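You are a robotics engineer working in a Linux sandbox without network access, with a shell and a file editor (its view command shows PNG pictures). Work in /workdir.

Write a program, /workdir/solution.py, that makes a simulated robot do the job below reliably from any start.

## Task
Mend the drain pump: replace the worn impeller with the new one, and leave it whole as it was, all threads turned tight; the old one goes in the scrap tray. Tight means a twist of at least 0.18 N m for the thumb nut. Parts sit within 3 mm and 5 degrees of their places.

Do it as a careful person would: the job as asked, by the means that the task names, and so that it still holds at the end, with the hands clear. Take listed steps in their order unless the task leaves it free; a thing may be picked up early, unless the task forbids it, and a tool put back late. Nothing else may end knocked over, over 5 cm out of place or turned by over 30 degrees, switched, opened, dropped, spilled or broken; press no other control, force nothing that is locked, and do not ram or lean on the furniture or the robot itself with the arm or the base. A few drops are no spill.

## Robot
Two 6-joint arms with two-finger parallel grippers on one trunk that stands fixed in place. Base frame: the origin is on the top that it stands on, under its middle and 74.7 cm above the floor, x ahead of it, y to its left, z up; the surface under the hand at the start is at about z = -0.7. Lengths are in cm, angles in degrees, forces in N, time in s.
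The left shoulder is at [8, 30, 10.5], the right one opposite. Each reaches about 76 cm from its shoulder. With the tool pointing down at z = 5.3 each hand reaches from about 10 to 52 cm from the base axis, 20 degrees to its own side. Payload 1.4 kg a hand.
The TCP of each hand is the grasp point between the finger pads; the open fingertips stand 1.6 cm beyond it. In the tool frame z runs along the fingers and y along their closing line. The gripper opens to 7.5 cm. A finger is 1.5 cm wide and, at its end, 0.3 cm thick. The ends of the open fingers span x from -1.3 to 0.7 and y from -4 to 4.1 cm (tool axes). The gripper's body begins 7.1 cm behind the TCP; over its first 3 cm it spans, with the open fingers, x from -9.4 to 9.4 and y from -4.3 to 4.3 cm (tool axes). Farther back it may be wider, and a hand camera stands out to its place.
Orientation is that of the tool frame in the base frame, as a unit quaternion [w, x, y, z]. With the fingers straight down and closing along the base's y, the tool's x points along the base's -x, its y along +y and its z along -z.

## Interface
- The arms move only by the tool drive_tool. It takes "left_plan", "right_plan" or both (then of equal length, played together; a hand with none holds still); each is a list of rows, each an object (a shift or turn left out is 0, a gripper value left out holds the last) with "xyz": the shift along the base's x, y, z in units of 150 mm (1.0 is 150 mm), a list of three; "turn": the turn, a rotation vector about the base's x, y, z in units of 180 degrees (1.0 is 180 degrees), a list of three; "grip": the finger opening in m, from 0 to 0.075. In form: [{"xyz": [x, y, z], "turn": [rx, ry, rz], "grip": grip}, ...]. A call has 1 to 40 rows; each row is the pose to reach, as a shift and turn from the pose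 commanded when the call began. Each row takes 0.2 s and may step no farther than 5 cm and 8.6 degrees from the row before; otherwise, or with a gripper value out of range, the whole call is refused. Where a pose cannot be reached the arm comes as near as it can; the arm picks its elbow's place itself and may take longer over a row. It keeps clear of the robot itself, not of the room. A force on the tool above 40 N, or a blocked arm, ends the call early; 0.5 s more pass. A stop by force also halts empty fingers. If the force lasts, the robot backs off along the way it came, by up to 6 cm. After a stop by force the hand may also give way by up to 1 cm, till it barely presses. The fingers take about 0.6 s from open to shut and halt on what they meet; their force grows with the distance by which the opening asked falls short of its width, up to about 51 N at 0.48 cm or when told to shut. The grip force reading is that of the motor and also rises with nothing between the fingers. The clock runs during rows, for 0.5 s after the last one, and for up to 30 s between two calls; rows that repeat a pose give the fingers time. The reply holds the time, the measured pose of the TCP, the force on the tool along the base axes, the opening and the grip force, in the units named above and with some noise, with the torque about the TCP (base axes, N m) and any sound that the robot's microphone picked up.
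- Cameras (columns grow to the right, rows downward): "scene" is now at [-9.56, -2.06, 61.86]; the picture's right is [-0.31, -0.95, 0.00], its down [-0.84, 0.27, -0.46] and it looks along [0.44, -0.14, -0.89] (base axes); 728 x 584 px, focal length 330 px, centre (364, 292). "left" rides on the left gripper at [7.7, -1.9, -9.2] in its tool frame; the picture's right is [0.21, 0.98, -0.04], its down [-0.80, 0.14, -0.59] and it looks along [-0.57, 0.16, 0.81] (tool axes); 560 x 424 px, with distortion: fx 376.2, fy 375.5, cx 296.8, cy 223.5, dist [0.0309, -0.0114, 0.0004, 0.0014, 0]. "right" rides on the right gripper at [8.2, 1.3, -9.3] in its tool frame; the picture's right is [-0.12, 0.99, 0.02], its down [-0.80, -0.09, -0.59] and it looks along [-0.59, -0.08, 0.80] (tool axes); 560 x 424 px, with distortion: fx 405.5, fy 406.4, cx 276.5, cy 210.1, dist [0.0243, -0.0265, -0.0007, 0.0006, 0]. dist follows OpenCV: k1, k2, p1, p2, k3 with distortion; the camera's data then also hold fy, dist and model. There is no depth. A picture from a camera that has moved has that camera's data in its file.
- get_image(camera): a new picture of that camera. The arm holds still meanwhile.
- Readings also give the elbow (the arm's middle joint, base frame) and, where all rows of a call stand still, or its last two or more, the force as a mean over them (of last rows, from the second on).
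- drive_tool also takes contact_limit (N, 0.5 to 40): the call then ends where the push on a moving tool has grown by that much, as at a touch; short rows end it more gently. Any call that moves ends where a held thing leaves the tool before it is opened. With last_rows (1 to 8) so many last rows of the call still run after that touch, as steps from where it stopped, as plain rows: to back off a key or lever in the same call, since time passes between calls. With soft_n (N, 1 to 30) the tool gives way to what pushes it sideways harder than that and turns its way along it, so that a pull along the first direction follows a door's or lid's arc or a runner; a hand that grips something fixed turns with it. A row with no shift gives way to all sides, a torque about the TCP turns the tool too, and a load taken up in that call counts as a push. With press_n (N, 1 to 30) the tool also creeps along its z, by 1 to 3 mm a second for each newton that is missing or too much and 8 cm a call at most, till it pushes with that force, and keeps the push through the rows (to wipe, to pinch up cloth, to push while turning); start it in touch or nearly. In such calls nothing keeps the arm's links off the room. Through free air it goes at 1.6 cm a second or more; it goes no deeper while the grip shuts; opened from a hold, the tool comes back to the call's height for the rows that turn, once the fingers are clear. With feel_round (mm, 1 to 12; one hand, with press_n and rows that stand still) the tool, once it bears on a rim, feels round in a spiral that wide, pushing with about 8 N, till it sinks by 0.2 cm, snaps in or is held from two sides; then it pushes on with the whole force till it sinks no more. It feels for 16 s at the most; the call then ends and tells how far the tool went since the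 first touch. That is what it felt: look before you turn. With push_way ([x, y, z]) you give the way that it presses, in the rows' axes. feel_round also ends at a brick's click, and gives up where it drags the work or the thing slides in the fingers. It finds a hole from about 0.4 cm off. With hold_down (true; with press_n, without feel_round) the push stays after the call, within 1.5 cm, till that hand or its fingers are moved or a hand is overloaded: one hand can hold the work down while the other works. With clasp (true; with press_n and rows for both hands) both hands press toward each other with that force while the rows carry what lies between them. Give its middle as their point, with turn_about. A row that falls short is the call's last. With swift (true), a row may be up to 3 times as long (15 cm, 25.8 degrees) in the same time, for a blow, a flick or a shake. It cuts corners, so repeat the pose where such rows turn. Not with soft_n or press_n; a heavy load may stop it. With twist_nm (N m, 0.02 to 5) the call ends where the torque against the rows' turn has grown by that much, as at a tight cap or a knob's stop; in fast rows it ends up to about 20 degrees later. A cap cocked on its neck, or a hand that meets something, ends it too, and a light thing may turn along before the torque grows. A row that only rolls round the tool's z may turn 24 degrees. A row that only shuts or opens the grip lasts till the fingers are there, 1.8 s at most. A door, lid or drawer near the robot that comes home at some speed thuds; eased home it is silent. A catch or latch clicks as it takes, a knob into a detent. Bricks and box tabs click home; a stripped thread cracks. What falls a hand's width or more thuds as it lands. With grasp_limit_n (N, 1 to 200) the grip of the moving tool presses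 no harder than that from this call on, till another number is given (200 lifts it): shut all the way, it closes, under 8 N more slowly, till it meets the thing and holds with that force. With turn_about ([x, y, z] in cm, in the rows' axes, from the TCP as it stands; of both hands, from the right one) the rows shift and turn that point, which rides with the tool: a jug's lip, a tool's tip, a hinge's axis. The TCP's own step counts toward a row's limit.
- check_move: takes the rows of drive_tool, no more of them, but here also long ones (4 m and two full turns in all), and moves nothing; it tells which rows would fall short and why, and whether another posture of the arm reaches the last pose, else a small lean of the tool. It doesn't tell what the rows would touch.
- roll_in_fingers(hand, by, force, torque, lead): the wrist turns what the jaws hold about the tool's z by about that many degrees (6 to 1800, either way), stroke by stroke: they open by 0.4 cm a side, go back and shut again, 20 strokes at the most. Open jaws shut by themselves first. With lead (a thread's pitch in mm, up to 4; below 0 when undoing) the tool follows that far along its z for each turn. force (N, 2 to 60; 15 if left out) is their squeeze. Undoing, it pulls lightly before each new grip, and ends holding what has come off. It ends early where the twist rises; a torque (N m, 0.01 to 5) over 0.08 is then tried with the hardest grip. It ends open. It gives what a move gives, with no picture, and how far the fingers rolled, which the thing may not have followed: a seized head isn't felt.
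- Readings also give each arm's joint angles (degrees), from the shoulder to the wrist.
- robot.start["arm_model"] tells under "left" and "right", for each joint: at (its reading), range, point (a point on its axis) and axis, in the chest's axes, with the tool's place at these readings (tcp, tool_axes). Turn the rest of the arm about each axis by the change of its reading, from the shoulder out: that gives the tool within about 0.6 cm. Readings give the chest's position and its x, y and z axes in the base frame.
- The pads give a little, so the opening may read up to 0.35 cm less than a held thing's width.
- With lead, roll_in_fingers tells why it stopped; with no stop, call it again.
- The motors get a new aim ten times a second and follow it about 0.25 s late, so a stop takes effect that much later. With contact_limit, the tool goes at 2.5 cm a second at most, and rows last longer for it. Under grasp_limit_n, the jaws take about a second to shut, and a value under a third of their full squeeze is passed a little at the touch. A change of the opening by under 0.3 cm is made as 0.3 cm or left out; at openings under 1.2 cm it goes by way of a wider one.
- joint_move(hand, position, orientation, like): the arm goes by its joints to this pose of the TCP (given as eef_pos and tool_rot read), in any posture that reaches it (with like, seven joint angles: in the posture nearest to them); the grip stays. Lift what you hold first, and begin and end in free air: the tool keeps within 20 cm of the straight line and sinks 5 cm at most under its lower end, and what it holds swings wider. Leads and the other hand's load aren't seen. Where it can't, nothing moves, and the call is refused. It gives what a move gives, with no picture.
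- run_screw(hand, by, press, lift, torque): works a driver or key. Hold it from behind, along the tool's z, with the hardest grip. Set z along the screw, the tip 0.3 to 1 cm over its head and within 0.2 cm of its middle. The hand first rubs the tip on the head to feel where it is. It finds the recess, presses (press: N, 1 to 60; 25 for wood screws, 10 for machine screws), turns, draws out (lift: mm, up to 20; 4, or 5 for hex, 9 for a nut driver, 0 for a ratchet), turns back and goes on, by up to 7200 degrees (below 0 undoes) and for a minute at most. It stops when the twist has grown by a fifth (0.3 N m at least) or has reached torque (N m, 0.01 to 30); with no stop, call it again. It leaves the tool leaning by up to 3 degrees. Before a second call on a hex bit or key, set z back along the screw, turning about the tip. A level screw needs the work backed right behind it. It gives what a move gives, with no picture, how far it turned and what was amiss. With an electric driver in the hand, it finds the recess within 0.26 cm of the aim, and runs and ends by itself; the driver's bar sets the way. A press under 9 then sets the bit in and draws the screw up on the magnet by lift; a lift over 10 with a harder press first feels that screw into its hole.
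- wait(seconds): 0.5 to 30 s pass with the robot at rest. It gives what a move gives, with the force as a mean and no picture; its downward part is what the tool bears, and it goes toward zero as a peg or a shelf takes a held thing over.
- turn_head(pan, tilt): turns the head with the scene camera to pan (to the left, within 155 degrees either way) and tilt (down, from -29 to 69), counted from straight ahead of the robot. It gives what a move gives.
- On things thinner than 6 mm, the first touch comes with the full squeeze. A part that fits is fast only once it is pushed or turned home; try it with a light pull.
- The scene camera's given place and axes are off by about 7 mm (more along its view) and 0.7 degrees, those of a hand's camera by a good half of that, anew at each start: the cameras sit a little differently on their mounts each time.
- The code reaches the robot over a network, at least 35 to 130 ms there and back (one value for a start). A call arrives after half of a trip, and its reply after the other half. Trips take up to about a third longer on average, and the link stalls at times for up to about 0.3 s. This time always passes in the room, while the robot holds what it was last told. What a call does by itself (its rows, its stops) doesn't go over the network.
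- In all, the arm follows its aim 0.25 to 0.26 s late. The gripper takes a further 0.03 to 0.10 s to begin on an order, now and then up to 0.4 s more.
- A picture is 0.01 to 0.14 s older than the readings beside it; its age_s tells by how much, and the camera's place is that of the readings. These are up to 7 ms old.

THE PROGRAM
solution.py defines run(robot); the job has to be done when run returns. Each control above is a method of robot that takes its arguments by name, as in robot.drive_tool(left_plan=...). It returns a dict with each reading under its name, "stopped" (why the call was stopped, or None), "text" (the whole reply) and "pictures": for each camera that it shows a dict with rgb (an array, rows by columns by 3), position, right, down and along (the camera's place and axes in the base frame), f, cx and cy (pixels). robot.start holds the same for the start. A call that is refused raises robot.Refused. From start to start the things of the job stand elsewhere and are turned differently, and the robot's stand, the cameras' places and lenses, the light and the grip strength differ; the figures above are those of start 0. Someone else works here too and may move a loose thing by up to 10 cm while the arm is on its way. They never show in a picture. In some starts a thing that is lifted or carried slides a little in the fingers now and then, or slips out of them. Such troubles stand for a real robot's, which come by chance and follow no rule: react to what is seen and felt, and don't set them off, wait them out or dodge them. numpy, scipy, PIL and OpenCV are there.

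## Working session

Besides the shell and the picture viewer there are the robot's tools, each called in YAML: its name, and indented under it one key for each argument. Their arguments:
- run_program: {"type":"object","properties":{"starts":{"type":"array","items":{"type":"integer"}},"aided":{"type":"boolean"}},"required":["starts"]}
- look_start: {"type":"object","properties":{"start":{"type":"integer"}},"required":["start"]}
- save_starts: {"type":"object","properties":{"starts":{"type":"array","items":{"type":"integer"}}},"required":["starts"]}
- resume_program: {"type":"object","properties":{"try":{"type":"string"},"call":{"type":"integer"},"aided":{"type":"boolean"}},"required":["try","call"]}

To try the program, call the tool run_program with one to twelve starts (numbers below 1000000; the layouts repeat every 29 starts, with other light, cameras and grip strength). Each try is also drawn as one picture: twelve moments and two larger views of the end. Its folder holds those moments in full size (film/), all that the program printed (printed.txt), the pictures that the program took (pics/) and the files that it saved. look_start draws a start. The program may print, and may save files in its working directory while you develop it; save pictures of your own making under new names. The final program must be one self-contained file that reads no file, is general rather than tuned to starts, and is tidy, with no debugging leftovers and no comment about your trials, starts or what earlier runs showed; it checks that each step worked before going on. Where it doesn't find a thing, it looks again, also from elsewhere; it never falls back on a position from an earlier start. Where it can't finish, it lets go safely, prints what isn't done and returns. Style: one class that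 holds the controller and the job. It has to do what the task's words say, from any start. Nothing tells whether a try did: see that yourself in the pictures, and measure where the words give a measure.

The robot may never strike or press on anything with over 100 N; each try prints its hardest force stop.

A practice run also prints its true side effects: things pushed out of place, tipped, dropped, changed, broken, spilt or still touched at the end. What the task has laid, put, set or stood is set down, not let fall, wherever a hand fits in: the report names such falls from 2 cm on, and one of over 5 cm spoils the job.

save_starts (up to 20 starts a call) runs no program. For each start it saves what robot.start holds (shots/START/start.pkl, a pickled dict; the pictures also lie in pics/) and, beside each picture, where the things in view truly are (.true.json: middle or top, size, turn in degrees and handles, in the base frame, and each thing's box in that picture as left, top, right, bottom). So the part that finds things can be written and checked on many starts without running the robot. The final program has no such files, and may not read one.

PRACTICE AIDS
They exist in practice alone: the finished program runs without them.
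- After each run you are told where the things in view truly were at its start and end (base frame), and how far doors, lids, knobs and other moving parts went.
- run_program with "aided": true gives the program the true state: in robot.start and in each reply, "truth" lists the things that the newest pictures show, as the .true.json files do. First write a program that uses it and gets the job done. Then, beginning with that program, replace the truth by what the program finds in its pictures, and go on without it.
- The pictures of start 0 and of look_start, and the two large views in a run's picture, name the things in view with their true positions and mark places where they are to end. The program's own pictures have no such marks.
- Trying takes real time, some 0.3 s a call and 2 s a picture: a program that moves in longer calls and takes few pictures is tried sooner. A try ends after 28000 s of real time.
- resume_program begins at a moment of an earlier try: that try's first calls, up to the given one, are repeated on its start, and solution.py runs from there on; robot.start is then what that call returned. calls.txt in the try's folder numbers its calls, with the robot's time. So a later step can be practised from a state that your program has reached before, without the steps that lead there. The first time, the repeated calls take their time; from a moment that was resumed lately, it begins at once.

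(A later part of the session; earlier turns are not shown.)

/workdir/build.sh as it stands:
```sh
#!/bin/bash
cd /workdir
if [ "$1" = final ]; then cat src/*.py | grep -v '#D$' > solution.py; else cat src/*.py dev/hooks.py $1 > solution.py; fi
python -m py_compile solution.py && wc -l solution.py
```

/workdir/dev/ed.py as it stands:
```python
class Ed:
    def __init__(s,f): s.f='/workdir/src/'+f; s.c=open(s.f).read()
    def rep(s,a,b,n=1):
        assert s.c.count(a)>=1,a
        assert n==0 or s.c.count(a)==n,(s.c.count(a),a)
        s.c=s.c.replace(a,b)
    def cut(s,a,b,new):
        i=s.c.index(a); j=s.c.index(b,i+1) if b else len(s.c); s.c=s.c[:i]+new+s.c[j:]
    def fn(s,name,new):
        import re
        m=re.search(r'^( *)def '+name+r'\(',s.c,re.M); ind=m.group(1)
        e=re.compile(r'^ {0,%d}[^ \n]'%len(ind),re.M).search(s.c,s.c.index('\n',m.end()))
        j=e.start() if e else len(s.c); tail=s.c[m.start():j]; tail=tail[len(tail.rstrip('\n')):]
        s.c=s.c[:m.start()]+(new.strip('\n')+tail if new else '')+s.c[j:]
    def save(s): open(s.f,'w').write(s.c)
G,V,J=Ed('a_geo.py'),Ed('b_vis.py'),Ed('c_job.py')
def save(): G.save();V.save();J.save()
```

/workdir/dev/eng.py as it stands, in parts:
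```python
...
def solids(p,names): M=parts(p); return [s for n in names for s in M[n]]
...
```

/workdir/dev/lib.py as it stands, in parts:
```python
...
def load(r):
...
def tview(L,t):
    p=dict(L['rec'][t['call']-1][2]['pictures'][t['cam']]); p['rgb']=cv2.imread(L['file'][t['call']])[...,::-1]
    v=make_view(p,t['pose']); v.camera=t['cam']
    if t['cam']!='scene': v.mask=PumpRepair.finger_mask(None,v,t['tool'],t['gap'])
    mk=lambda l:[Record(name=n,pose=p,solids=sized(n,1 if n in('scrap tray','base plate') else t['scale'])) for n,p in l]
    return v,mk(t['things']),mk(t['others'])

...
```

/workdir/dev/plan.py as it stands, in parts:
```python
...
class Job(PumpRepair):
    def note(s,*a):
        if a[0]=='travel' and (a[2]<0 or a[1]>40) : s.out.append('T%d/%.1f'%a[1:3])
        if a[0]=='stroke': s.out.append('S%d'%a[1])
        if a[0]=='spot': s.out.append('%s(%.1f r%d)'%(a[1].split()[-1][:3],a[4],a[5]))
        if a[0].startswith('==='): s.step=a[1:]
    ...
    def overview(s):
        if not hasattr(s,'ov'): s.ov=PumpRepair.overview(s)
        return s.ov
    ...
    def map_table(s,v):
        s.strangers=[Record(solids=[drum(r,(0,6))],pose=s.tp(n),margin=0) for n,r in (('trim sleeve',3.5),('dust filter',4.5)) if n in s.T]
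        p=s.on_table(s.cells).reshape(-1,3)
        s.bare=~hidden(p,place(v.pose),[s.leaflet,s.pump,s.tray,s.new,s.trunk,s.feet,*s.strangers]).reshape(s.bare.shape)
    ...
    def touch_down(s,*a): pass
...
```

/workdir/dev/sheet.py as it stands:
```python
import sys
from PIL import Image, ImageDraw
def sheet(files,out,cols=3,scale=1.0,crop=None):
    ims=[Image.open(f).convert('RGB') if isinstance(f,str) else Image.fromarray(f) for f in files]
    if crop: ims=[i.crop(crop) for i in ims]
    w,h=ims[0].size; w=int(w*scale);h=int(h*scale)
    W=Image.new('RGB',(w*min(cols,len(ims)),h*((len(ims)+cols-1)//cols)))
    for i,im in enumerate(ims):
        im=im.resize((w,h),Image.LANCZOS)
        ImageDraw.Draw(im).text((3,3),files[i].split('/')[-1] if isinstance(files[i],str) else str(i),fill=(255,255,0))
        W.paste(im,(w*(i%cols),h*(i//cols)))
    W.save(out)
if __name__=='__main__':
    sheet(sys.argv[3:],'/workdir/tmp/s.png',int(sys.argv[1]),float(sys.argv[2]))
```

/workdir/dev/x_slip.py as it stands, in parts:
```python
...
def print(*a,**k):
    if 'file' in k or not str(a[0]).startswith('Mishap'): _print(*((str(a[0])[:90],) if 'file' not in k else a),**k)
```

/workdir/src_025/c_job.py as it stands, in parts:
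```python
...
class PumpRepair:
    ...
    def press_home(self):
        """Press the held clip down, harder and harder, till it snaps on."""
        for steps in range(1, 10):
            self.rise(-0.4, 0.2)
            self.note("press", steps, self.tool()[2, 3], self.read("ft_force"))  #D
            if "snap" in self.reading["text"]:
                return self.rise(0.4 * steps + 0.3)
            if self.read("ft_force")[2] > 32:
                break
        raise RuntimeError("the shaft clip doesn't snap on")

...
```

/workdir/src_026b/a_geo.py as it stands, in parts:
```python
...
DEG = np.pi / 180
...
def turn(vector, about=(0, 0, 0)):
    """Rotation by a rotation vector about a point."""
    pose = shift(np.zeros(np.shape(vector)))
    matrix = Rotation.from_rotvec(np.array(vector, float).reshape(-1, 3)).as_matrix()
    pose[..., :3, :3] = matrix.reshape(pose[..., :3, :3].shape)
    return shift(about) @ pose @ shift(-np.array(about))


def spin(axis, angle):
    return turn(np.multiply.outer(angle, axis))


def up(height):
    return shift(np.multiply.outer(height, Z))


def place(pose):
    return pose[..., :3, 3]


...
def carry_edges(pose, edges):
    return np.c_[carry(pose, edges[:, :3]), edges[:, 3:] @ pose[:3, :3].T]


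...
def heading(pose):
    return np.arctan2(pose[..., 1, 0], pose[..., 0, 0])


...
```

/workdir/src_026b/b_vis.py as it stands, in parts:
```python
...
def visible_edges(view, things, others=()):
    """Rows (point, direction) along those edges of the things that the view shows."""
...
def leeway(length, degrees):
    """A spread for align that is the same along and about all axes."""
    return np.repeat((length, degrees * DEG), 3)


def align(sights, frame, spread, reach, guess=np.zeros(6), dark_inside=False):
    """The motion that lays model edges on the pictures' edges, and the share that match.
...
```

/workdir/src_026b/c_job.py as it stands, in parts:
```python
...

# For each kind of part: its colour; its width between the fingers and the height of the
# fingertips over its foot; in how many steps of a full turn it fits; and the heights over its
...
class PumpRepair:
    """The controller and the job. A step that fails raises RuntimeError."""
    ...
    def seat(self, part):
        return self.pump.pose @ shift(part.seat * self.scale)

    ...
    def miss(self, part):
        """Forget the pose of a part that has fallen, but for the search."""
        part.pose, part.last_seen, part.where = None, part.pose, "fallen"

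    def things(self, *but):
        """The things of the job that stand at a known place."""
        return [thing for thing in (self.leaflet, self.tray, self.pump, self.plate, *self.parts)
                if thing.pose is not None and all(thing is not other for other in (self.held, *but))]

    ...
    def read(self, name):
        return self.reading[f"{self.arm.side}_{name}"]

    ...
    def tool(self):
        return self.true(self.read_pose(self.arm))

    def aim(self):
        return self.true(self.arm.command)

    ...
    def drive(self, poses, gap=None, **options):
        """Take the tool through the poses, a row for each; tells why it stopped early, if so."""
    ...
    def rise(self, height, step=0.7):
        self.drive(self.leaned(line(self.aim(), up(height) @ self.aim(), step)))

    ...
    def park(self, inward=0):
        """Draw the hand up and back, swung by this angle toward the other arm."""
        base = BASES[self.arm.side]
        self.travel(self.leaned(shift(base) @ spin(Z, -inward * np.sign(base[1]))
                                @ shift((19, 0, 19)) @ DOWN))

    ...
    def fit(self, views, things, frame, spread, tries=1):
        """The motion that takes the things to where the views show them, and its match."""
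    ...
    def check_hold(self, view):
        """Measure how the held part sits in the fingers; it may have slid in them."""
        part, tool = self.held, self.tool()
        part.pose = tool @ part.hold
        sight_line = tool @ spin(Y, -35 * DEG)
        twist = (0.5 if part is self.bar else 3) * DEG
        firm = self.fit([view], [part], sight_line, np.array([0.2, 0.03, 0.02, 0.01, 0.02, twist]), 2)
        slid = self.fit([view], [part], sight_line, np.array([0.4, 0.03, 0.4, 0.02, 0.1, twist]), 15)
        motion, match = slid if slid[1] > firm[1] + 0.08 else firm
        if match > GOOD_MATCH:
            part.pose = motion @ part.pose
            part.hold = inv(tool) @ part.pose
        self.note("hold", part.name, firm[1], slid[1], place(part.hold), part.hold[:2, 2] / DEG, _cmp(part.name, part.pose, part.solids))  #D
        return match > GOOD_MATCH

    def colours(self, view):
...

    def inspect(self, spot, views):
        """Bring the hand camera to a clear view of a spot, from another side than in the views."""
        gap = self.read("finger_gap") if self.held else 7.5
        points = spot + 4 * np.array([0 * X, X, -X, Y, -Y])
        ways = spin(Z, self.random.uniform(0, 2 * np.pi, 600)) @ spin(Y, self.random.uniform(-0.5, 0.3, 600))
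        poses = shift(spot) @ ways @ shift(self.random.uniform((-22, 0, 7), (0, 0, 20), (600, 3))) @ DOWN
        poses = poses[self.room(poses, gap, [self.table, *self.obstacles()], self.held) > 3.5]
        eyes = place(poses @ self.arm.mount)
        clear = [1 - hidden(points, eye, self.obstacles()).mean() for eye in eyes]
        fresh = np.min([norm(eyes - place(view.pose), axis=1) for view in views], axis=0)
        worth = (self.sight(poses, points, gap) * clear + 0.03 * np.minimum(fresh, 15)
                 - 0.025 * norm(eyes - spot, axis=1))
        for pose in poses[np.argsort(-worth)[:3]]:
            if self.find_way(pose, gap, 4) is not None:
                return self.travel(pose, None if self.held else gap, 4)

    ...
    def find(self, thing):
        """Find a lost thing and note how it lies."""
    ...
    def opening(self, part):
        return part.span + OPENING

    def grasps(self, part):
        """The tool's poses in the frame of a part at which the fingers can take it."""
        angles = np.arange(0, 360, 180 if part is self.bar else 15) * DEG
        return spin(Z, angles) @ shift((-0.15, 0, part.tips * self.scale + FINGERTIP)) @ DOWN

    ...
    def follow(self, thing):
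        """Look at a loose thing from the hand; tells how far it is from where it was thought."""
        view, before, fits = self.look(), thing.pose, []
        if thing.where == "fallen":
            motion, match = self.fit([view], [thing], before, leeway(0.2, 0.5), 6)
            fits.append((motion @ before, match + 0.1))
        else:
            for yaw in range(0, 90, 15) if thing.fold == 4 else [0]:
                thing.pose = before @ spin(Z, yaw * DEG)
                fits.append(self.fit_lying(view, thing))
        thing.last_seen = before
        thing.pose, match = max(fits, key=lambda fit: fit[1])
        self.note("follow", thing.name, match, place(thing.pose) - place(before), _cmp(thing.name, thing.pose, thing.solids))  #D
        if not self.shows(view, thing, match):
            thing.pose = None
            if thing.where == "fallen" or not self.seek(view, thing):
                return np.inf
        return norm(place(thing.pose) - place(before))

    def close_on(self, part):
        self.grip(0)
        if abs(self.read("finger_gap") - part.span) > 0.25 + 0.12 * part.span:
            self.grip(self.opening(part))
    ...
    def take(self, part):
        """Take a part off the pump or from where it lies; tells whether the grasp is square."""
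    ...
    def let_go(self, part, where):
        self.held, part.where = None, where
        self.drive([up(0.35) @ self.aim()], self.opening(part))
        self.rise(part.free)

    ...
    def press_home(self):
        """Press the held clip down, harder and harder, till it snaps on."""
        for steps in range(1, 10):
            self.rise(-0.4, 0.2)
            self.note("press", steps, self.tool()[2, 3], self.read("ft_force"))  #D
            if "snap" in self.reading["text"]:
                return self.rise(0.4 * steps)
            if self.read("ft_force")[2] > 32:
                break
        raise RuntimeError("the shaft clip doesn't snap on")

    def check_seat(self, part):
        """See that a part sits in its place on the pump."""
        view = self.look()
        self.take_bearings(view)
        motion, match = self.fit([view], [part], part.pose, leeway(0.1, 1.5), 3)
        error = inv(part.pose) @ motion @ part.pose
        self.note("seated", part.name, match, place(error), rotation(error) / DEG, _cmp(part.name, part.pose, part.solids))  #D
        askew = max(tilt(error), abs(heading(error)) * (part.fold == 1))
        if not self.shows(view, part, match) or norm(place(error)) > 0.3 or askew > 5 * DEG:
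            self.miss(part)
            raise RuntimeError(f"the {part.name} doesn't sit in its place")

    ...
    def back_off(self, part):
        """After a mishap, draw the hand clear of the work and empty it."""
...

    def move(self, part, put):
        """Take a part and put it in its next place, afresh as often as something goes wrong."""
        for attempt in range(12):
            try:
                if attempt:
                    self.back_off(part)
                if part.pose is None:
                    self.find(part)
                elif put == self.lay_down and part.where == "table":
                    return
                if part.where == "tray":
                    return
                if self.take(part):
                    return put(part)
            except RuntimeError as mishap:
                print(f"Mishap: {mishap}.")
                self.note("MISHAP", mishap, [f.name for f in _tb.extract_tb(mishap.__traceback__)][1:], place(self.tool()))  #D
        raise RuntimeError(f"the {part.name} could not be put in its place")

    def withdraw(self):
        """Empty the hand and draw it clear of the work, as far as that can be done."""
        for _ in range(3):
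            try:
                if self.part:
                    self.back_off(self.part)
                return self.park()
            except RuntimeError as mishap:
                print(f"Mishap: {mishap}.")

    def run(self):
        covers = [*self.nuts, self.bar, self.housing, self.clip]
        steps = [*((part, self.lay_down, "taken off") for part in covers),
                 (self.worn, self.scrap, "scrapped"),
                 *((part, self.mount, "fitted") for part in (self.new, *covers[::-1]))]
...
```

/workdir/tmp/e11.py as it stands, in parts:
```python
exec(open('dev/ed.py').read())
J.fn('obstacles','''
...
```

```bash
cd /workdir && cat > tmp/e1.py <<'E'
exec(open('dev/ed.py').read())
J.rep('''    def inspect(self, spot, views):''','''    def face_outlet(self, view):
        """Turn the housing's pose to where the view shows the outlet, which alone tells its turn."""
        housing, fits = self.housing, []
        for housing.pose in housing.pose @ spin(Z, np.arange(0, 360, 3) * DEG):
            outlet = Record(solids=housing.solids[-1:], pose=housing.pose)
            edges = carry_edges(inv(outlet.pose), visible_edges(view, [outlet], self.things(self.leaflet)))
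            _, match = align([(view, edges)], outlet.pose, leeway(0.03, 0.5), 3)
            fits.append((len(edges) * (match - 0.45) + 10 * (not fits), outlet.pose))
        housing.pose = max(fits, key=lambda fit: fit[0])[1]
        self.note("outlet", fits[0][0], max(fit[0] for fit in fits[3:-2]), np.argmax([fit[0] for fit in fits]))  #D

    def inspect(self, spot, views):''')
J.rep('''                return np.inf
        return norm(place(thing.pose) - place(before))
''','''                return np.inf
        if thing is self.housing:
            self.face_outlet(view)
        change = inv(before) @ thing.pose
        return norm(place(change)) + 2 * abs(heading(change)) * (thing.fold == 1)
''')
J.rep('''        angles = np.arange(0, 360, 180 if part is self.bar else 15) * DEG
''','''        angles = np.array([angle for angle in range(0, 360, 15) if abs(90 - angle % 180) >= 90 - part.slant]) * DEG
''')
J.rep('''        self.drive([up(0.35) @ self.aim()], self.opening(part))
''','''        self.drive([up(0.35 * (where != "pump")) @ self.aim()], self.opening(part))
''')
J.rep('return self.rise(0.4 * steps)','return self.rise(0.4 * steps + 0.3)')
J.rep('''        error = inv(part.pose) @ motion @ part.pose
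        self.note("seated"''','''        part.pose = motion @ part.pose
        if part is self.housing:
            self.face_outlet(view)
        error, part.pose = inv(self.seat(part)) @ part.pose, self.seat(part)
        self.note("seated"''')
J.cut('# For each kind of part','VIVID =','''# For each kind of part: its colour; its width between the fingers, the height of the fingertips
# over its foot and how many degrees off its y axis they may close; in how many steps of a full turn
# it fits; and the heights over its seat at which it first meets the pump and is free of it.
KINDS = {
    "thumb nut": dict(colour="blue", width=2.45, tips=0.6, slant=90, fold=24, entry=1.57, free=2.6),
    "clamp bar": dict(colour="grey", width=4.14, tips=0.4, slant=0, fold=1, entry=2.92, free=3.8),
    "housing": dict(colour="grey", width=2.9, tips=4, slant=30, fold=1, entry=1.2, free=4.5),
    "shaft clip": dict(colour="red", width=1.48, tips=0.3, slant=90, fold=24, entry=0.73, free=3.5),
    "worn impeller": dict(colour="brown", width=1.52, tips=1.75, slant=90, fold=4, entry=3.11, free=4),
    "new impeller": dict(colour="white", width=1.52, tips=1.75, slant=90, fold=4, entry=3.11, free=4),
}
''')
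save()
E
python tmp/e1.py; cat > tmp/ol3.py <<'E'
exec(open('dev/lib.py').read())
rng=np.random.default_rng(0); R=[]
for d in sorted(glob.glob('runs/02[57]_start*'))[int(sys.argv[1])::2]:
    r=d.split('/')[-1]; L=load(r); seen=set()
    for t in L['tr'][::-1]:
        if t['things'][0][0]!='housing' or t['call'] in seen or t['match']<.5 or t['gap']<3.5: continue
        seen.add(t['call']); v,th,ot=tview(L,t); h=th[0]; P=h.pose; N=[]
        j=Record(housing=h,leaflet=None,things=lambda *a:[h,*ot],note=lambda *a:N.append(a[1:]))
        n=len(visible_edges(v,[Record(solids=h.solids[-1:],pose=P)],[h,*ot])); row=[]
        for dy in (0,rng.uniform(10,350)):
            h.pose=P@spin(Z,dy*DEG); t0=time.time(); PumpRepair.face_outlet(j,v); row.append(heading(inv(P)@h.pose)/DEG)
        R.append((n,*row,N[0][0],N[0][1]))
        if abs(row[0])>1 or (n>25 and abs(row[1])>3): print(r,t['call'],n,np.array(row),np.array(N))
R=np.array(R); print(len(R),time.time()-t0,'rival max',R[:,4].max(),'own min',R[:,3].min())
E
export OMP_NUM_THREADS=1; python tmp/ol3.py 0 & python tmp/ol3.py 1; wait
```

```text
48 0.6803162097930908 rival max 3.6732618461720463 own min 5.5
027_start112 238 10 [36.   35.44] [[  5.5    8.28  12.  ]
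 [-15.56   8.87  92.  ]]
49 0.6975407600402832 rival max 8.280901598940893 own min 5.5
```

```bash
cd /workdir && grep -n "face_outlet\|slant" src/c_job.py | cut -c1-120; cat dev/plan.py | head -60; cat dev/x_slip.py
```

```text
7:    "thumb nut": dict(colour="blue", width=2.45, tips=0.6, slant=90, fold=24, entry=1.57, free=2.6),
8:    "clamp bar": dict(colour="grey", width=4.14, tips=0.4, slant=0, fold=1, entry=2.92, free=3.8),
9:    "housing": dict(colour="grey", width=2.9, tips=4, slant=30, fold=1, entry=1.2, free=4.5),
10:    "shaft clip": dict(colour="red", width=1.48, tips=0.3, slant=90, fold=24, entry=0.73, free=3.5),
11:    "worn impeller": dict(colour="brown", width=1.52, tips=1.75, slant=90, fold=4, entry=3.11, free=4),
12:    "new impeller": dict(colour="white", width=1.52, tips=1.75, slant=90, fold=4, entry=3.11, free=4),
544:    def face_outlet(self, view):
757:        angles = np.array([angle for angle in range(0, 360, 15) if abs(90 - angle % 180) >= 90 - part.slant]) * DEG
833:            self.face_outlet(view)
1078:            self.face_outlet(view)
# offline planning test: perfect arm, truth in place of vision
exec(open('/workdir/dev/lib.py').read())
import traceback
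_cmp=lambda *a:''
ARM_ERRORS[0]=0
class Sim(Fake):
    def __init__(s,d): s.start=d; s.r={k:v for k,v in d.items() if k!='pictures'}; s.least={}; s.rows=0; s.turn=0
    def drive_tool(s,**k):
        side='left' if 'left_plan' in k else 'right'; p0=rpose(s.r,side); P=[p0]; j=s.job
        for row in k[side+'_plan']:
            P.append(shift(np.array(row['xyz'])*15)@turn(np.array(row['turn'])*np.pi,place(p0))@p0)
            f=3 if k.get('swift') else 1
            if norm(place(P[-1])-place(P[-2]))>5*f or norm(rotation(P[-1]@inv(P[-2])))>8.6*DEG*f: raise s.Refused('row step')
            if 'grip' in row: s.r[side+'_finger_gap']=row['grip']*100 or s.width
        s.rows+=len(P)+1.5
        for t in [j.leaflet,j.trunk,j.walls,j.obstacles()[-1]]:
            n=getattr(t,'name','idle')[:4]; s.least[n]=round(float(min(s.least.get(n,9),clearance(np.concatenate([carry_balls(np.array(P),hand_balls(s.r[side+'_finger_gap'])),arm_balls(link_poses(side,joint_angles(side,np.array(P))))[:,6:]],1),[t]).min()+t.margin)),1)
        s.r[side+'_finger_force']=50; s.r[side+'_eef_pos']=place(P[-1]).copy(); s.r[side+'_tool_rot']=np.roll(Rotation.from_matrix(P[-1][:3,:3]).as_quat(),1)
        s.turn=s.turn+1 if 'twist_nm' in k else s.turn
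        return dict(s.r,text='heard: snap',stopped='the torque grew' if 'twist_nm' in k and s.turn%9==0 else None)
class Job(PumpRepair):
    def note(s,*a):
        if a[0]=='travel' and (a[2]<0 or a[1]>40) : s.out.append('T%d/%.1f'%a[1:3])
        if a[0]=='stroke': s.out.append('S%d'%a[1])
        if a[0]=='spot': s.out.append('%s(%.1f r%d)'%(a[1].split()[-1][:3],a[4],a[5]))
        if a[0].startswith('==='): s.step=a[1:]
    def tp(s,n):
        t=s.T[n]; return shift((*t['centre'][:2],s.z))@spin(Z,t['yaw']*DEG)
    def fit_fingers(s,view):
        if not hasattr(s.arm,'view'): s.arm.view=view
    def overview(s):
        if not hasattr(s,'ov'): s.ov=PumpRepair.overview(s)
        return s.ov
    def look(s):
        if s.held: s.held.pose=s.tool()@s.held.hold
        return Record(pose=s.tool()@s.arm.mount,camera=s.arm.side)
    def fit(s,*a,**k): return SAME,.8
    def find_pump(s,v):
        s.z=s.T['new impeller']['foot_top_z'][0]; s.set_scale(s.T['clamp bar']['size'][0]/13); s.set_pump(up(PLATE)@s.tp('clamp bar')); return True
    def seek(s,v,t):
        t.pose=s.tp(t.name)
        if s.moved and t is (s.new if s.moved>0 else s.tray):
            rng=np.random.default_rng(abs(s.moved)*100+s.no)
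            for i in range(99):
                p=shift(10*carry(spin(Z,rng.uniform(0,7)),[X])[0])@t.pose
                if clearance(carry_balls(p[None],part_balls(t)),s.obstacles(t))[0]>1.5 and s.inside_rim([place(p)])>5: t.pose=p; s.out.append(str(place(p)[:2].round())); break
        return True
    def map_table(s,v):
        s.strangers=[Record(solids=[drum(r,(0,6))],pose=s.tp(n),margin=0) for n,r in (('trim sleeve',3.5),('dust filter',4.5)) if n in s.T]
        p=s.on_table(s.cells).reshape(-1,3)
        s.bare=~hidden(p,place(v.pose),[s.leaflet,s.pump,s.tray,s.new,s.trunk,s.feet,*s.strangers]).reshape(s.bare.shape)
    def close_on(s,p,*a): s.robot.width=p.width*s.scale; PumpRepair.close_on(s,p,*a)
    def touch_down(s,*a): pass
    def shows(s,*a): return 1
    def tighten(s,*a): return True
if __name__=='__main__':
    moved=int(sys.argv[1])
    for n in map(int,sys.argv[2:]) if sys.argv[2:] else range(29):
        d,T=shot(n); r=Sim(d); j=r.job=Job(r); j.T,j.out,j.step,j.moved,j.no=T,[],'',moved,n; t0=time.time()
        try: j.run()


# practice only: let the held part slip at random moments
import sys as _sys
SLIP_P=0.016; SLIP_MAX=3; SLIP_ONLY=None; SLIP_SEED=1
_drive=PumpRepair.drive; _S=Record(n=0,rng=None,parts=[])
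def _d(self,poses,gap=None,**o):
    caller=_sys._getframe(1).f_code.co_name; c2=_sys._getframe(2).f_code.co_name
    if self.held and _S.n<SLIP_MAX and not any(p is self.held for p in _S.parts) and (caller=='travel' or (caller=='rise' and c2=='take')) and (not SLIP_ONLY or self.held.name in SLIP_ONLY):
        if _S.rng is None: _S.rng=np.random.default_rng(SLIP_SEED+int(abs(self.pump.pose[0,3])*1e5))
        hit=np.flatnonzero(_S.rng.random(len(poses))<SLIP_P*(0.4 if caller=='rise' else 1))
        if len(hit):
            _S.n+=1; _S.parts.append(self.held); _drive(self,poses[:hit[0]+1],gap,**o); part,self.held=self.held,None
            self.note('FORCED',part.name,caller,carry(inv(self.pump.pose),[place(self.tool()@part.hold)])[0])
            k=hit[0]+1; _drive(self,[*poses[k:k+1],*poses[k-1:][:2][-1:]],self.read('finger_gap')+.5)
            self.held=part; return _drive(self,[self.aim()]*2,0)
    return _drive(self,poses,gap,**o)
PumpRepair.drive=_d
_print=print
def print(*a,**k):
    if 'file' in k or not str(a[0]).startswith('Mishap'): _print(*((str(a[0])[:90],) if 'file' not in k else a),**k)
```

```bash
cd /workdir && cat > tmp/mv.py <<'E'
exec(open('dev/lib.py').read())
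n0=0
for d in sorted(glob.glob('runs/02[12567]_start*')):
    r=d.split('/')[-1]
    try: L=load(r)
    except Exception as e: continue
    n0+=1; last={}
    for n,(c,k,rep) in enumerate(L['rec'],1):
        rd=L['read'][n]
        if not rep.get('truth') or rd is None: continue
        T={}
        for t in rep['truth']:
            if 'centre' in t: T.setdefault(t['name'],[]).append(t)
        for nm,ts in T.items():
            if nm=='thumb nut' and len(ts)<2: continue
            for i,t in enumerate(ts):
                key=(nm,i); c=np.array(t['centre']); hand=min(norm(c-rd[s+'_eef_pos']) for s in ('left','right'))
                if key in last:
                    n1,c1,y1,h1=last[key]
                    if norm(c-c1)>1 and abs(c[2]-c1[2])<.3 and c[2]<4 and h1>4.5 and hand>4.5 and n-n1<12: print(r,nm,n1,n,'moved',(c-c1)[:2],'yaw',t['yaw']-y1,'hand',round(h1),round(hand))
                last[key]=(n,c,t['yaw'],hand)
print(n0)
E
python tmp/mv.py | head -40; grep -c "seek .* \(left\|right\)" runs/02[12357]_*/out.txt | grep -v ":0"
```

```text
021_start15 shaft clip 264 265 moved [-2.9  0.8] yaw 1.0 hand 18 6
021_start29 new impeller 179 180 moved [5.1 1.5] yaw -1.0 hand 32 8
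021_start29 new impeller 181 182 moved [1.5 0.4] yaw 1.0 hand 9 10
021_start8 thumb nut 665 666 moved [2.4 4.3] yaw 0.0 hand 17 8
021_start8 thumb nut 666 667 moved [1.1 1.9] yaw 0.0 hand 8 10
021_start8 thumb nut 667 668 moved [0.7 1.2] yaw 1.0 hand 10 6
021_start9 new impeller 187 188 moved [ 4.8 -1.6] yaw -3.0 hand 42 9
021_start9 new impeller 189 190 moved [ 1.5 -0.5] yaw 0.0 hand 10 7
022_start1 thumb nut 290 291 moved [-1.4  0. ] yaw 0.0 hand 10 6
022_start13 shaft clip 217 218 moved [ 5.4 -1. ] yaw 0.0 hand 17 8
022_start13 shaft clip 218 219 moved [ 1.  -0.2] yaw 0.0 hand 8 8
022_start13 shaft clip 219 223 moved [ 1.4 -0.3] yaw 0.0 hand 8 14
022_start7 thumb nut 164 165 moved [-3.5 -9.1] yaw 1.0 hand 7 20
025_start18 new impeller 177 178 moved [ 4.2 -4.2] yaw 4.0 hand 48 9
025_start23 thumb nut 497 498 moved [ 0.7 -1.1] yaw 180.0 hand 6 7
026_start11 shaft clip 219 220 moved [-1.5  0.6] yaw 6.0 hand 7 7
026_start11 thumb nut 325 326 moved [-7.5  2.7] yaw 1.0 hand 22 28
026_start17 thumb nut 105 106 moved [1.5 2.4] yaw 172.0 hand 14 15
027_start102 new impeller 243 244 moved [ 4.7 -3.3] yaw -2.0 hand 17 8
027_start112 pump housing 231 232 moved [-2.3 -1.9] yaw -1.0 hand 16 8
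60
runs/021_start0/out.txt:20
runs/021_start1/out.txt:8
runs/021_start15/out.txt:1
runs/021_start28/out.txt:6
runs/021_start29/out.txt:18
runs/021_start8/out.txt:18
runs/021_start9/out.txt:112
runs/022_start1/out.txt:2
runs/022_start13/out.txt:10
runs/022_start18/out.txt:8
runs/022_start5/out.txt:16
runs/022_start6/out.txt:96
runs/022_start7/out.txt:1
runs/022_start9/out.txt:8
runs/023_start12/out.txt:8
runs/023_start19/out.txt:8
runs/023_start20/out.txt:22
runs/023_start23/out.txt:8
runs/023_start25/out.txt:8
runs/023_start34/out.txt:8
runs/023_start45/out.txt:8
runs/025_start18/out.txt:6
runs/025_start34/out.txt:8
runs/025_start5/out.txt:16
runs/025_start9/out.txt:16
runs/027_start102/out.txt:8
runs/027_start112/out.txt:8
```

```bash
cd /workdir && cat > tmp/e2.py <<'E'
exec(open('dev/ed.py').read())
J.rep('''        angles = np.array([angle for angle in range(0, 360, 15) if abs(90 - angle % 180) >= 90 - part.slant]) * DEG
        return spin(Z, angles) @''','''        angles = np.arange(0, 360, 15)
        angles = angles[np.minimum(angles % 180, -angles % 180) <= part.slant] * DEG
        return spin(Z, angles) @''')
J.fn('move','''
    def move(self, part, put):
        """Take a part and put it in its next place, afresh as often as something goes wrong."""
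        for attempt in range(12):
            try:
                if attempt:
                    self.back_off(part)
                if part.pose is None:
                    self.find(part)
                elif put == self.lay_down and part.where == "table":
                    return
                else:
                    self.map_table(self.overview())
                if part.where == "tray":
                    return
                if self.take(part):
                    return put(part)
            except RuntimeError as mishap:
                print(f"Mishap: {mishap}.")
                self.note("MISHAP", mishap, [f.name for f in _tb.extract_tb(mishap.__traceback__)][1:], place(self.tool()))  #D
                if part.where == "fallen" and part.pose is not None:
                    self.miss(part)
        raise RuntimeError(f"the {part.name} could not be put in its place")
''')
J.fn('withdraw','''
    def withdraw(self):
        """Empty the hand, if need be onto what is below it, and draw it clear of the work."""
        for attempt in range(5):
            try:
                if self.held and attempt > 1:
                    self.touch_down(30)
                    self.let_go(self.held, "fallen")
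                if self.part:
                    self.back_off(self.part)
                return self.park()
            except RuntimeError as mishap:
                print(f"Mishap: {mishap}.")
''')
save()
E
python tmp/e2.py; sed -i 's/    def shows(s,\*a): return 1/    def shows(s,*a): return 1\n    def face_outlet(s,*a): pass/' dev/plan.py; export OMP_NUM_THREADS=1; (python dev/plan.py 0 $(seq 0 14) > tmp/p0.txt & python dev/plan.py 0 $(seq 15 28) > tmp/p1.txt; wait); cat tmp/p0.txt tmp/p1.txt | grep -v "^The pump is mended" | cut -c1-200 | sed 's/nut([^)]*)//g; s/bar([^)]*)//; s/cli([^)]*)//'; bash build.sh
```

```text
0 r 547s cpu14  | S244  S240   hou(1.9 r21) 
1 r 563s cpu15  | S252  S244   hou(2.7 r35) 
2 r 571s cpu16 leaf1.2 trun1.6 | S252  S244   hou(2.3 r18) 
3 l 543s cpu14  | S244  S256   hou(2.3 r17) 
4 r 567s cpu15  | S248  S240   hou(2.4 r17) 
5 r 538s cpu14  | S244  S248   hou(6.0 r20) 
6 r 563s cpu14  | S248  S244   hou(1.9 r32) 
7 l 531s cpu13 idle0.6 | S240  S248   hou(3.8 r21) 
8 r 576s cpu14 leaf1.3 trun0.7 | S252  S244   hou(2.6 r18) 
9 r 590s cpu16 leaf-0.5 | S220  S248   hou(5.3 r21) 
10 r 549s cpu14  | S252  S252   hou(3.0 r23) 
11 l 537s cpu13  | S240  S248   hou(3.2 r21) 
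12 r 552s cpu13  | S248  S244   hou(1.9 r21) 
13 r 549s cpu14  | S244  S240   hou(2.2 r20) 
14 l 565s cpu14 leaf1.1 | S248  S252   hou(2.1 r24) 
15 l 561s cpu14  | S248  S92   hou(2.6 r21) 
16 r 539s cpu15  | S256  S248   hou(2.7 r33) 
17 r 554s cpu15  | S248  S248   hou(2.3 r18) 
18 l 529s cpu14  | S240  S252   hou(2.2 r33) 
19 r 561s cpu15  | S244  S240   hou(2.8 r20) 
20 l 555s cpu15  | S248  S256   hou(2.9 r31) 
21 r 570s cpu14  | S252  S244   hou(2.5 r29) 
22 r 552s cpu16  | S236  S248   hou(2.4 r18) 
23 r 542s cpu14  | S260  S248   hou(3.1 r19) 
24 l 537s cpu13 idle0.3 | S244  S252   hou(2.0 r32) 
25 r 529s cpu13  | S248  S240   hou(2.3 r18) 
26 l 540s cpu14 idle0.5 | S240  S252   hou(2.0 r35)  T41/0.0
27 l 553s cpu13  | S248  S252   hou(1.8 r31) 
28 r 541s cpu13  | S248  S244   hou(2.4 r17) 
1773 solution.py
```

run_program:
  starts: [116,117,118,119,120,121,122,123,124,125,126,127]
  aided: true

```text
start 116: the program ran to its end; ended at 808 s after 475 calls; force stops 0; side effects: none; picture: runs/028_start116/film.png
truly, at the start (base frame, cm): new impeller middle [18.8, 7.9, 0.5], turned -106.0 degrees; pump housing middle [17.3, -5.0, 8.1], turned -97.0 degrees; clamp bar middle [18.8, -5.2, 8.8], turned -97.0 degrees; thumb nut middle [19.4, -0.1, 9.6], turned 3.0 degrees; thumb nut middle [18.3, -10.2, 9.6], turned -112.0 degrees; scrap top [21.8, -32.7, -0.3], turned -82.0 degrees; scrap tray middle [21.8, -32.7, 0.8], turned -82.0 degrees; dust filter middle [35.2, -37.6, 0.2], turned -97.0 degrees; leaflet middle [44.2, -4.7, 13.6], turned -94.0 degrees; trim sleeve middle [-3.0, -38.2, 2.2], turned -97.0 degrees
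truly, at the end (base frame, cm): pump housing middle [17.3, -4.9, 8.1], turned -97.0 degrees; clamp bar middle [18.8, -5.1, 8.8], turned -97.0 degrees; thumb nut middle [19.4, -0.1, 9.6], turned -47.0 degrees; thumb nut middle [18.3, -10.2, 9.6], turned -71.0 degrees; worn impeller middle [21.5, -34.8, 0.9], turned 161.0 degrees; scrap top [20.5, -33.0, -0.3], turned -78.0 degrees; scrap tray middle [20.5, -33.0, 0.8], turned -78.0 degrees; dust filter middle [35.2, -37.6, 0.2], turned -97.0 degrees; leaflet middle [44.3, -4.6, 13.6], turned -94.0 degrees; trim sleeve middle [-3.0, -38.2, 2.2], turned -97.0 degrees
Mishap: the clamp bar slipped out of the fingers.
The pump is mended.

start 117: the program ran to its end; ended at 664 s after 416 calls; force stops 0; side effects: none; picture: runs/028_start117/film.png
truly, at the start (base frame, cm): new impeller middle [10.9, -2.1, 0.2], turned 164.0 degrees; pump housing middle [19.7, -14.2, 7.6], turned -85.0 degrees; clamp bar middle [21.2, -14.1, 8.3], turned -85.0 degrees; thumb nut middle [20.8, -9.2, 9.1], turned 155.0 degrees; thumb nut middle [21.5, -19.0, 9.1], turned -115.0 degrees; scrap top [29.0, -37.8, -0.5], turned -91.0 degrees; scrap tray middle [29.0, -37.8, 0.6], turned -91.0 degrees; dust filter middle [48.7, -46.0, -0.1], turned -23.0 degrees; leaflet middle [48.1, -3.7, 13.3], turned -97.0 degrees; trim sleeve middle [4.3, -48.3, 2.0], turned -36.0 degrees
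truly, at the end (base frame, cm): pump housing middle [19.6, -14.2, 7.6], turned -85.0 degrees; clamp bar middle [21.1, -14.1, 8.3], turned -85.0 degrees; thumb nut middle [20.8, -9.2, 9.0], turned -6.0 degrees; thumb nut middle [21.5, -19.0, 9.0], turned -13.0 degrees; worn impeller middle [29.0, -35.8, 0.6], turned -91.0 degrees; scrap top [29.0, -37.8, -0.5], turned -91.0 degrees; scrap tray middle [29.0, -37.8, 0.6], turned -91.0 degrees; trim sleeve middle [4.3, -48.3, 2.0], turned -36.0 degrees; dust filter middle [48.7, -46.0, -0.1], turned -23.0 degrees; leaflet middle [48.1, -3.7, 13.3], turned -97.0 degrees
The pump is mended.

start 118: the program ran to its end; ended at 725 s after 433 calls; force stops 0; side effects: none; picture: runs/028_start118/film.png
truly, at the start (base frame, cm): new impeller middle [0.8, 9.5, 1.3], turned -104.0 degrees; pump housing middle [12.9, -8.8, 9.2], turned -86.0 degrees; clamp bar middle [14.5, -8.7, 10.0], turned -86.0 degrees; thumb nut middle [14.2, -3.3, 10.9], turned -38.0 degrees; thumb nut middle [14.9, -14.1, 10.9], turned 92.0 degrees; scrap top [21.8, -36.3, 0.4], turned -90.0 degrees; dust filter middle [36.4, -38.4, 0.9], turned -103.0 degrees; scrap tray middle [21.8, -36.3, 1.5], turned -90.0 degrees; leaflet middle [39.0, -3.5, 12.8], turned -101.0 degrees; trim sleeve middle [-0.2, -42.0, 2.9], turned -100.0 degrees
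truly, at the end (base frame, cm): pump housing middle [12.9, -8.8, 9.2], turned -86.0 degrees; clamp bar middle [14.5, -8.7, 10.0], turned -87.0 degrees; thumb nut middle [14.2, -3.3, 10.8], turned 88.0 degrees; thumb nut middle [14.9, -14.1, 10.8], turned 66.0 degrees; worn impeller middle [21.9, -38.3, 1.7], turned 148.0 degrees; scrap top [21.8, -36.3, 0.4], turned -90.0 degrees; scrap tray middle [21.8, -36.3, 1.5], turned -90.0 degrees; dust filter middle [36.4, -38.4, 0.9], turned -103.0 degrees; trim sleeve middle [-0.2, -42.0, 2.9], turned -100.0 degrees; leaflet middle [39.0, -3.5, 12.8], turned -101.0 degrees
The pump is mended.

start 119: the program ran to its end; ended at 704 s after 457 calls; force stops 0; side effects: none; picture: runs/028_start119/film.png
truly, at the start (base frame, cm): new impeller middle [22.5, 37.2, 0.5], turned -124.0 degrees; pump housing middle [17.4, 14.7, 8.4], turned -88.0 degrees; clamp bar middle [19.0, 14.7, 9.2], turned -88.0 degrees; thumb nut middle [18.8, 20.1, 10.0], turned 112.0 degrees; thumb nut middle [19.2, 9.4, 10.0], turned 8.0 degrees; scrap top [25.6, -10.6, -0.3], turned -83.0 degrees; dust filter middle [38.7, -20.1, 0.1], turned -33.0 degrees; leaflet middle [48.6, 17.3, 13.4], turned -88.0 degrees; scrap tray middle [25.6, -10.6, 0.8], turned -83.0 degrees; trim sleeve middle [7.5, -13.4, 2.2], turned -78.0 degrees
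truly, at the end (base frame, cm): pump housing middle [17.3, 14.7, 8.4], turned -88.0 degrees; clamp bar middle [18.9, 14.8, 9.2], turned -88.0 degrees; shaft clip middle [19.0, 14.7, 8.6], turned -103.0 degrees; thumb nut middle [18.8, 20.1, 10.0], turned -153.0 degrees; thumb nut middle [19.2, 9.4, 10.0], turned -40.0 degrees; worn impeller middle [25.2, -8.6, 0.9], turned -69.0 degrees; scrap top [25.6, -10.6, -0.3], turned -83.0 degrees; dust filter middle [38.7, -20.1, 0.1], turned -33.0 degrees; scrap tray middle [25.6, -10.6, 0.8], turned -83.0 degrees; leaflet middle [48.6, 17.3, 13.4], turned -88.0 degrees; trim sleeve middle [7.5, -13.4, 2.2], turned -78.0 degrees
Mishap: the thumb nut can't be made out over the pump.
The pump is mended.

start 120: the program ran to its end; ended at 710 s after 421 calls; force stops 0; side effects: none; picture: runs/028_start120/film.png
truly, at the start (base frame, cm): new impeller middle [17.3, 5.3, 0.9], turned -124.0 degrees; pump housing middle [17.5, -10.6, 8.3], turned -83.0 degrees; clamp bar middle [19.0, -10.4, 9.0], turned -83.0 degrees; thumb nut middle [18.4, -5.5, 9.9], turned 158.0 degrees; thumb nut middle [19.6, -15.4, 9.8], turned -83.0 degrees; scrap top [27.9, -37.5, 0.1], turned -79.0 degrees; dust filter middle [48.2, -40.1, 0.6], turned -99.0 degrees; scrap tray middle [27.9, -37.5, 1.2], turned -79.0 degrees; leaflet middle [41.1, 1.1, 13.2], turned -100.0 degrees; trim sleeve middle [3.2, -45.5, 2.6], turned -109.0 degrees
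truly, at the end (base frame, cm): pump housing middle [17.5, -10.6, 8.3], turned -83.0 degrees; clamp bar middle [19.0, -10.4, 9.0], turned -84.0 degrees; thumb nut middle [18.4, -5.5, 9.8], turned -40.0 degrees; thumb nut middle [19.6, -15.4, 9.8], turned 8.0 degrees; worn impeller middle [28.3, -39.4, 1.3], turned 159.0 degrees; scrap top [27.9, -37.5, 0.1], turned -79.0 degrees; scrap tray middle [27.9, -37.5, 1.2], turned -79.0 degrees; leaflet middle [41.1, 1.1, 13.2], turned -100.0 degrees; trim sleeve middle [3.2, -45.5, 2.6], turned -109.0 degrees; dust filter middle [48.2, -40.1, 0.6], turned -99.0 degrees
The pump is mended.

start 121: the program ran to its end; ended at 729 s after 456 calls; force stops 0; side effects: none; picture: runs/028_start121/film.png
truly, at the start (base frame, cm): new impeller middle [30.3, -21.8, 0.5], turned -130.0 degrees; pump housing middle [27.7, -35.7, 7.9], turned -49.0 degrees; clamp bar middle [28.8, -34.7, 8.6], turned -49.0 degrees; thumb nut middle [25.6, -31.0, 9.3], turned -49.0 degrees; thumb nut middle [32.1, -38.4, 9.4], turned -155.0 degrees; scrap top [39.5, -45.2, -0.2], turned 38.0 degrees; scrap tray middle [39.5, -45.2, 0.9], turned 38.0 degrees; leaflet middle [47.1, -9.8, 12.8], turned -37.0 degrees; dust filter middle [72.9, -42.1, 0.2], turned 8.0 degrees; trim sleeve middle [42.1, -67.3, 2.3], turned -2.0 degrees
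truly, at the end (base frame, cm): pump housing middle [27.7, -35.7, 7.9], turned -49.0 degrees; clamp bar middle [28.7, -34.7, 8.6], turned -49.0 degrees; thumb nut middle [25.6, -31.0, 9.3], turned -131.0 degrees; thumb nut middle [32.1, -38.4, 9.3], turned 141.0 degrees; worn impeller middle [41.2, -43.9, 0.9], turned -82.0 degrees; scrap tray middle [39.5, -45.2, 0.9], turned 38.0 degrees; leaflet middle [47.1, -9.8, 12.8], turned -37.0 degrees; trim sleeve middle [42.1, -67.3, 2.3], turned -2.0 degrees
The pump is mended.

start 122: the program ran to its end; ended at 775 s after 460 calls; force stops 0; side effects: none; picture: runs/028_start122/film.png
truly, at the start (base frame, cm): new impeller middle [9.0, -11.3, 0.4], turned -160.0 degrees; pump housing middle [19.2, -11.0, 7.7], turned -79.0 degrees; clamp bar middle [20.6, -10.8, 8.4], turned -79.0 degrees; thumb nut middle [19.8, -6.0, 9.3], turned 51.0 degrees; thumb nut middle [21.5, -15.6, 9.3], turned -35.0 degrees; scrap top [30.9, -37.9, -0.3], turned -76.0 degrees; scrap tray middle [30.9, -37.9, 0.8], turned -76.0 degrees; dust filter middle [51.5, -35.5, 0.1], turned -58.0 degrees; leaflet middle [38.8, -1.2, 11.7], turned -64.0 degrees; trim sleeve middle [12.4, -44.6, 2.2], turned -100.0 degrees
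truly, at the end (base frame, cm): pump housing middle [19.2, -11.0, 7.7], turned -80.0 degrees; clamp bar middle [20.6, -10.9, 8.4], turned -80.0 degrees; thumb nut middle [19.8, -6.0, 9.2], turned -23.0 degrees; thumb nut middle [21.5, -15.6, 9.2], turned -153.0 degrees; worn impeller middle [30.4, -36.3, 0.8], turned -136.0 degrees; scrap top [30.9, -37.9, -0.3], turned -76.0 degrees; scrap tray middle [30.9, -37.9, 0.8], turned -76.0 degrees; leaflet middle [38.8, -1.2, 11.7], turned -64.0 degrees; dust filter middle [51.5, -35.5, 0.1], turned -58.0 degrees
Mishap: the clamp bar slipped out of the fingers.
The pump is mended.

start 123: the program ran to its end; ended at 720 s after 444 calls; force stops 0; side effects: none; picture: runs/028_start123/film.png
truly, at the start (base frame, cm): new impeller middle [26.9, 20.0, 0.4], turned 129.0 degrees; pump housing middle [15.6, 10.1, 7.7], turned -98.0 degrees; clamp bar middle [17.0, 9.9, 8.4], turned -98.0 degrees; thumb nut middle [17.7, 14.8, 9.3], turned -179.0 degrees; thumb nut middle [16.4, 5.1, 9.2], turned -98.0 degrees; scrap top [19.0, -15.2, -0.4], turned -92.0 degrees; dust filter middle [35.3, -27.9, 0.1], turned -50.0 degrees; leaflet middle [46.5, 15.9, 13.3], turned -96.0 degrees; scrap tray middle [19.0, -15.2, 0.7], turned -92.0 degrees
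truly, at the end (base frame, cm): pump housing middle [15.5, 10.2, 7.7], turned -98.0 degrees; clamp bar middle [17.0, 10.0, 8.4], turned -98.0 degrees; shaft clip middle [17.0, 9.9, 7.9], turned -83.0 degrees; thumb nut middle [17.7, 14.8, 9.2], turned 68.0 degrees; thumb nut middle [16.4, 5.1, 9.2], turned 69.0 degrees; worn impeller middle [19.3, -13.3, 0.8], turned -122.0 degrees; scrap top [19.0, -15.2, -0.4], turned -92.0 degrees; dust filter middle [35.3, -27.9, 0.1], turned -50.0 degrees; leaflet middle [46.5, 15.9, 13.3], turned -96.0 degrees; scrap tray middle [19.0, -15.2, 0.7], turned -92.0 degrees
The pump is mended.

start 124: the program ran to its end; ended at 752 s after 462 calls; force stops 0; side effects: none; picture: runs/028_start124/film.png
truly, at the start (base frame, cm): new impeller middle [8.7, 0.0, 0.3], turned -6.0 degrees; pump housing middle [16.6, -14.8, 8.2], turned -89.0 degrees; clamp bar middle [18.2, -14.7, 9.0], turned -89.0 degrees; thumb nut middle [18.2, -9.4, 9.8], turned -6.0 degrees; thumb nut middle [18.3, -20.1, 9.8], turned 32.0 degrees; scrap top [25.1, -41.6, -0.5], turned -103.0 degrees; scrap tray middle [25.1, -41.6, 0.6], turned -103.0 degrees; dust filter middle [43.1, -49.6, 0.0], turned -22.0 degrees; leaflet middle [38.1, -9.4, 13.3], turned -88.0 degrees; trim sleeve middle [-1.5, -49.7, 2.0], turned -119.0 degrees
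truly, at the end (base frame, cm): pump housing middle [16.6, -14.8, 8.2], turned -89.0 degrees; clamp bar middle [18.2, -14.8, 9.0], turned -90.0 degrees; thumb nut middle [18.2, -9.4, 9.8], turned 96.0 degrees; thumb nut middle [18.3, -20.1, 9.8], turned -27.0 degrees; worn impeller middle [24.7, -43.9, 0.7], turned 124.0 degrees; scrap top [25.1, -41.6, -0.5], turned -103.0 degrees; scrap tray middle [25.1, -41.6, 0.6], turned -103.0 degrees; leaflet middle [38.1, -9.4, 13.3], turned -88.0 degrees; dust filter middle [43.1, -49.6, 0.0], turned -22.0 degrees; trim sleeve middle [-2.5, -49.9, 2.0], turned -120.0 degrees
The pump is mended.

start 125: the program ran to its end; ended at 772 s after 455 calls; force stops 0; side effects: none; picture: runs/028_start125/film.png
truly, at the start (base frame, cm): new impeller middle [11.1, 1.5, 0.9], turned 67.0 degrees; pump housing middle [13.4, -13.6, 8.9], turned -96.0 degrees; clamp bar middle [15.0, -13.8, 9.7], turned -96.0 degrees; thumb nut middle [15.7, -8.4, 10.6], turned -129.0 degrees; thumb nut middle [14.4, -19.2, 10.6], turned -147.0 degrees; dust filter middle [39.2, -49.8, 0.5], turned -65.0 degrees; leaflet middle [43.2, -7.2, 12.3], turned -114.0 degrees; scrap tray middle [17.7, -42.2, 1.2], turned -93.0 degrees
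truly, at the end (base frame, cm): pump housing middle [13.3, -13.6, 8.9], turned -96.0 degrees; clamp bar middle [14.9, -13.8, 9.7], turned -96.0 degrees; shaft clip middle [15.0, -13.8, 9.1], turned -82.0 degrees; thumb nut middle [15.7, -8.4, 10.5], turned -76.0 degrees; thumb nut middle [14.4, -19.2, 10.5], turned 16.0 degrees; worn impeller middle [17.6, -42.2, 1.3], turned 132.0 degrees; scrap tray middle [17.7, -42.2, 1.2], turned -93.0 degrees; dust filter middle [39.2, -49.8, 0.5], turned -65.0 degrees; leaflet middle [43.2, -7.2, 12.3], turned -115.0 degrees; trim sleeve middle [-8.1, -42.9, 2.6], turned -66.0 degrees
The pump is mended.

start 126: the program ran to its end; ended at 705 s after 424 calls; force stops 0; side effects: none; picture: runs/028_start126/film.png
truly, at the start (base frame, cm): new impeller middle [30.7, -15.9, 0.8], turned -102.0 degrees; pump housing middle [21.4, -34.2, 8.4], turned -84.0 degrees; clamp bar middle [22.9, -34.1, 9.1], turned -84.0 degrees; thumb nut middle [22.4, -29.0, 9.9], turned -84.0 degrees; thumb nut middle [23.5, -39.1, 9.9], turned -152.0 degrees; scrap top [31.5, -58.4, 0.0], turned -90.0 degrees; trim sleeve middle [10.6, -64.3, 2.5], turned -101.0 degrees; scrap tray middle [31.5, -58.4, 1.1], turned -90.0 degrees; dust filter middle [54.8, -66.5, 0.5], turned -57.0 degrees
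truly, at the end (base frame, cm): pump housing middle [21.4, -34.2, 8.4], turned -84.0 degrees; clamp bar middle [22.9, -34.0, 9.1], turned -85.0 degrees; shaft clip middle [22.9, -34.1, 8.6], turned -100.0 degrees; thumb nut middle [22.4, -29.0, 9.9], turned -45.0 degrees; thumb nut middle [23.5, -39.1, 9.9], turned 35.0 degrees; worn impeller middle [31.6, -60.6, 1.2], turned -172.0 degrees; scrap top [31.5, -58.4, 0.0], turned -90.0 degrees; leaflet middle [51.4, -26.8, 13.4], turned -72.0 degrees; scrap tray middle [31.5, -58.4, 1.1], turned -90.0 degrees; trim sleeve middle [10.6, -64.3, 2.5], turned -101.0 degrees
The pump is mended.

start 127: the program ran to its end; ended at 735 s after 435 calls; force stops 0; side effects: none; picture: runs/028_start127/film.png
truly, at the start (base frame, cm): new impeller middle [36.9, 15.4, 0.7], turned -58.0 degrees; pump housing middle [19.7, 12.0, 8.3], turned -101.0 degrees; clamp bar middle [21.2, 11.7, 9.0], turned -101.0 degrees; thumb nut middle [22.2, 16.8, 9.9], turned 11.0 degrees; thumb nut middle [20.3, 6.7, 9.8], turned -101.0 degrees; scrap top [22.5, -14.0, -0.1], turned -97.0 degrees; dust filter middle [35.1, -28.3, 0.3], turned -71.0 degrees; leaflet middle [52.8, 7.8, 13.6], turned -100.0 degrees; scrap tray middle [22.5, -14.0, 1.0], turned -97.0 degrees; trim sleeve middle [2.6, -16.6, 2.4], turned -101.0 degrees
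truly, at the end (base frame, cm): pump housing middle [19.7, 12.1, 8.3], turned -101.0 degrees; clamp bar middle [21.1, 11.8, 9.0], turned -101.0 degrees; thumb nut middle [22.2, 16.8, 9.8], turned -98.0 degrees; thumb nut middle [20.3, 6.7, 9.8], turned -105.0 degrees; worn impeller middle [22.7, -12.5, 1.1], turned -134.0 degrees; scrap top [22.5, -14.0, -0.1], turned -97.0 degrees; dust filter middle [35.1, -28.3, 0.3], turned -71.0 degrees; scrap tray middle [22.5, -14.0, 1.0], turned -97.0 degrees; leaflet middle [52.8, 7.8, 13.6], turned -100.0 degrees; trim sleeve middle [2.6, -16.6, 2.4], turned -101.0 degrees
The pump is mended.
```

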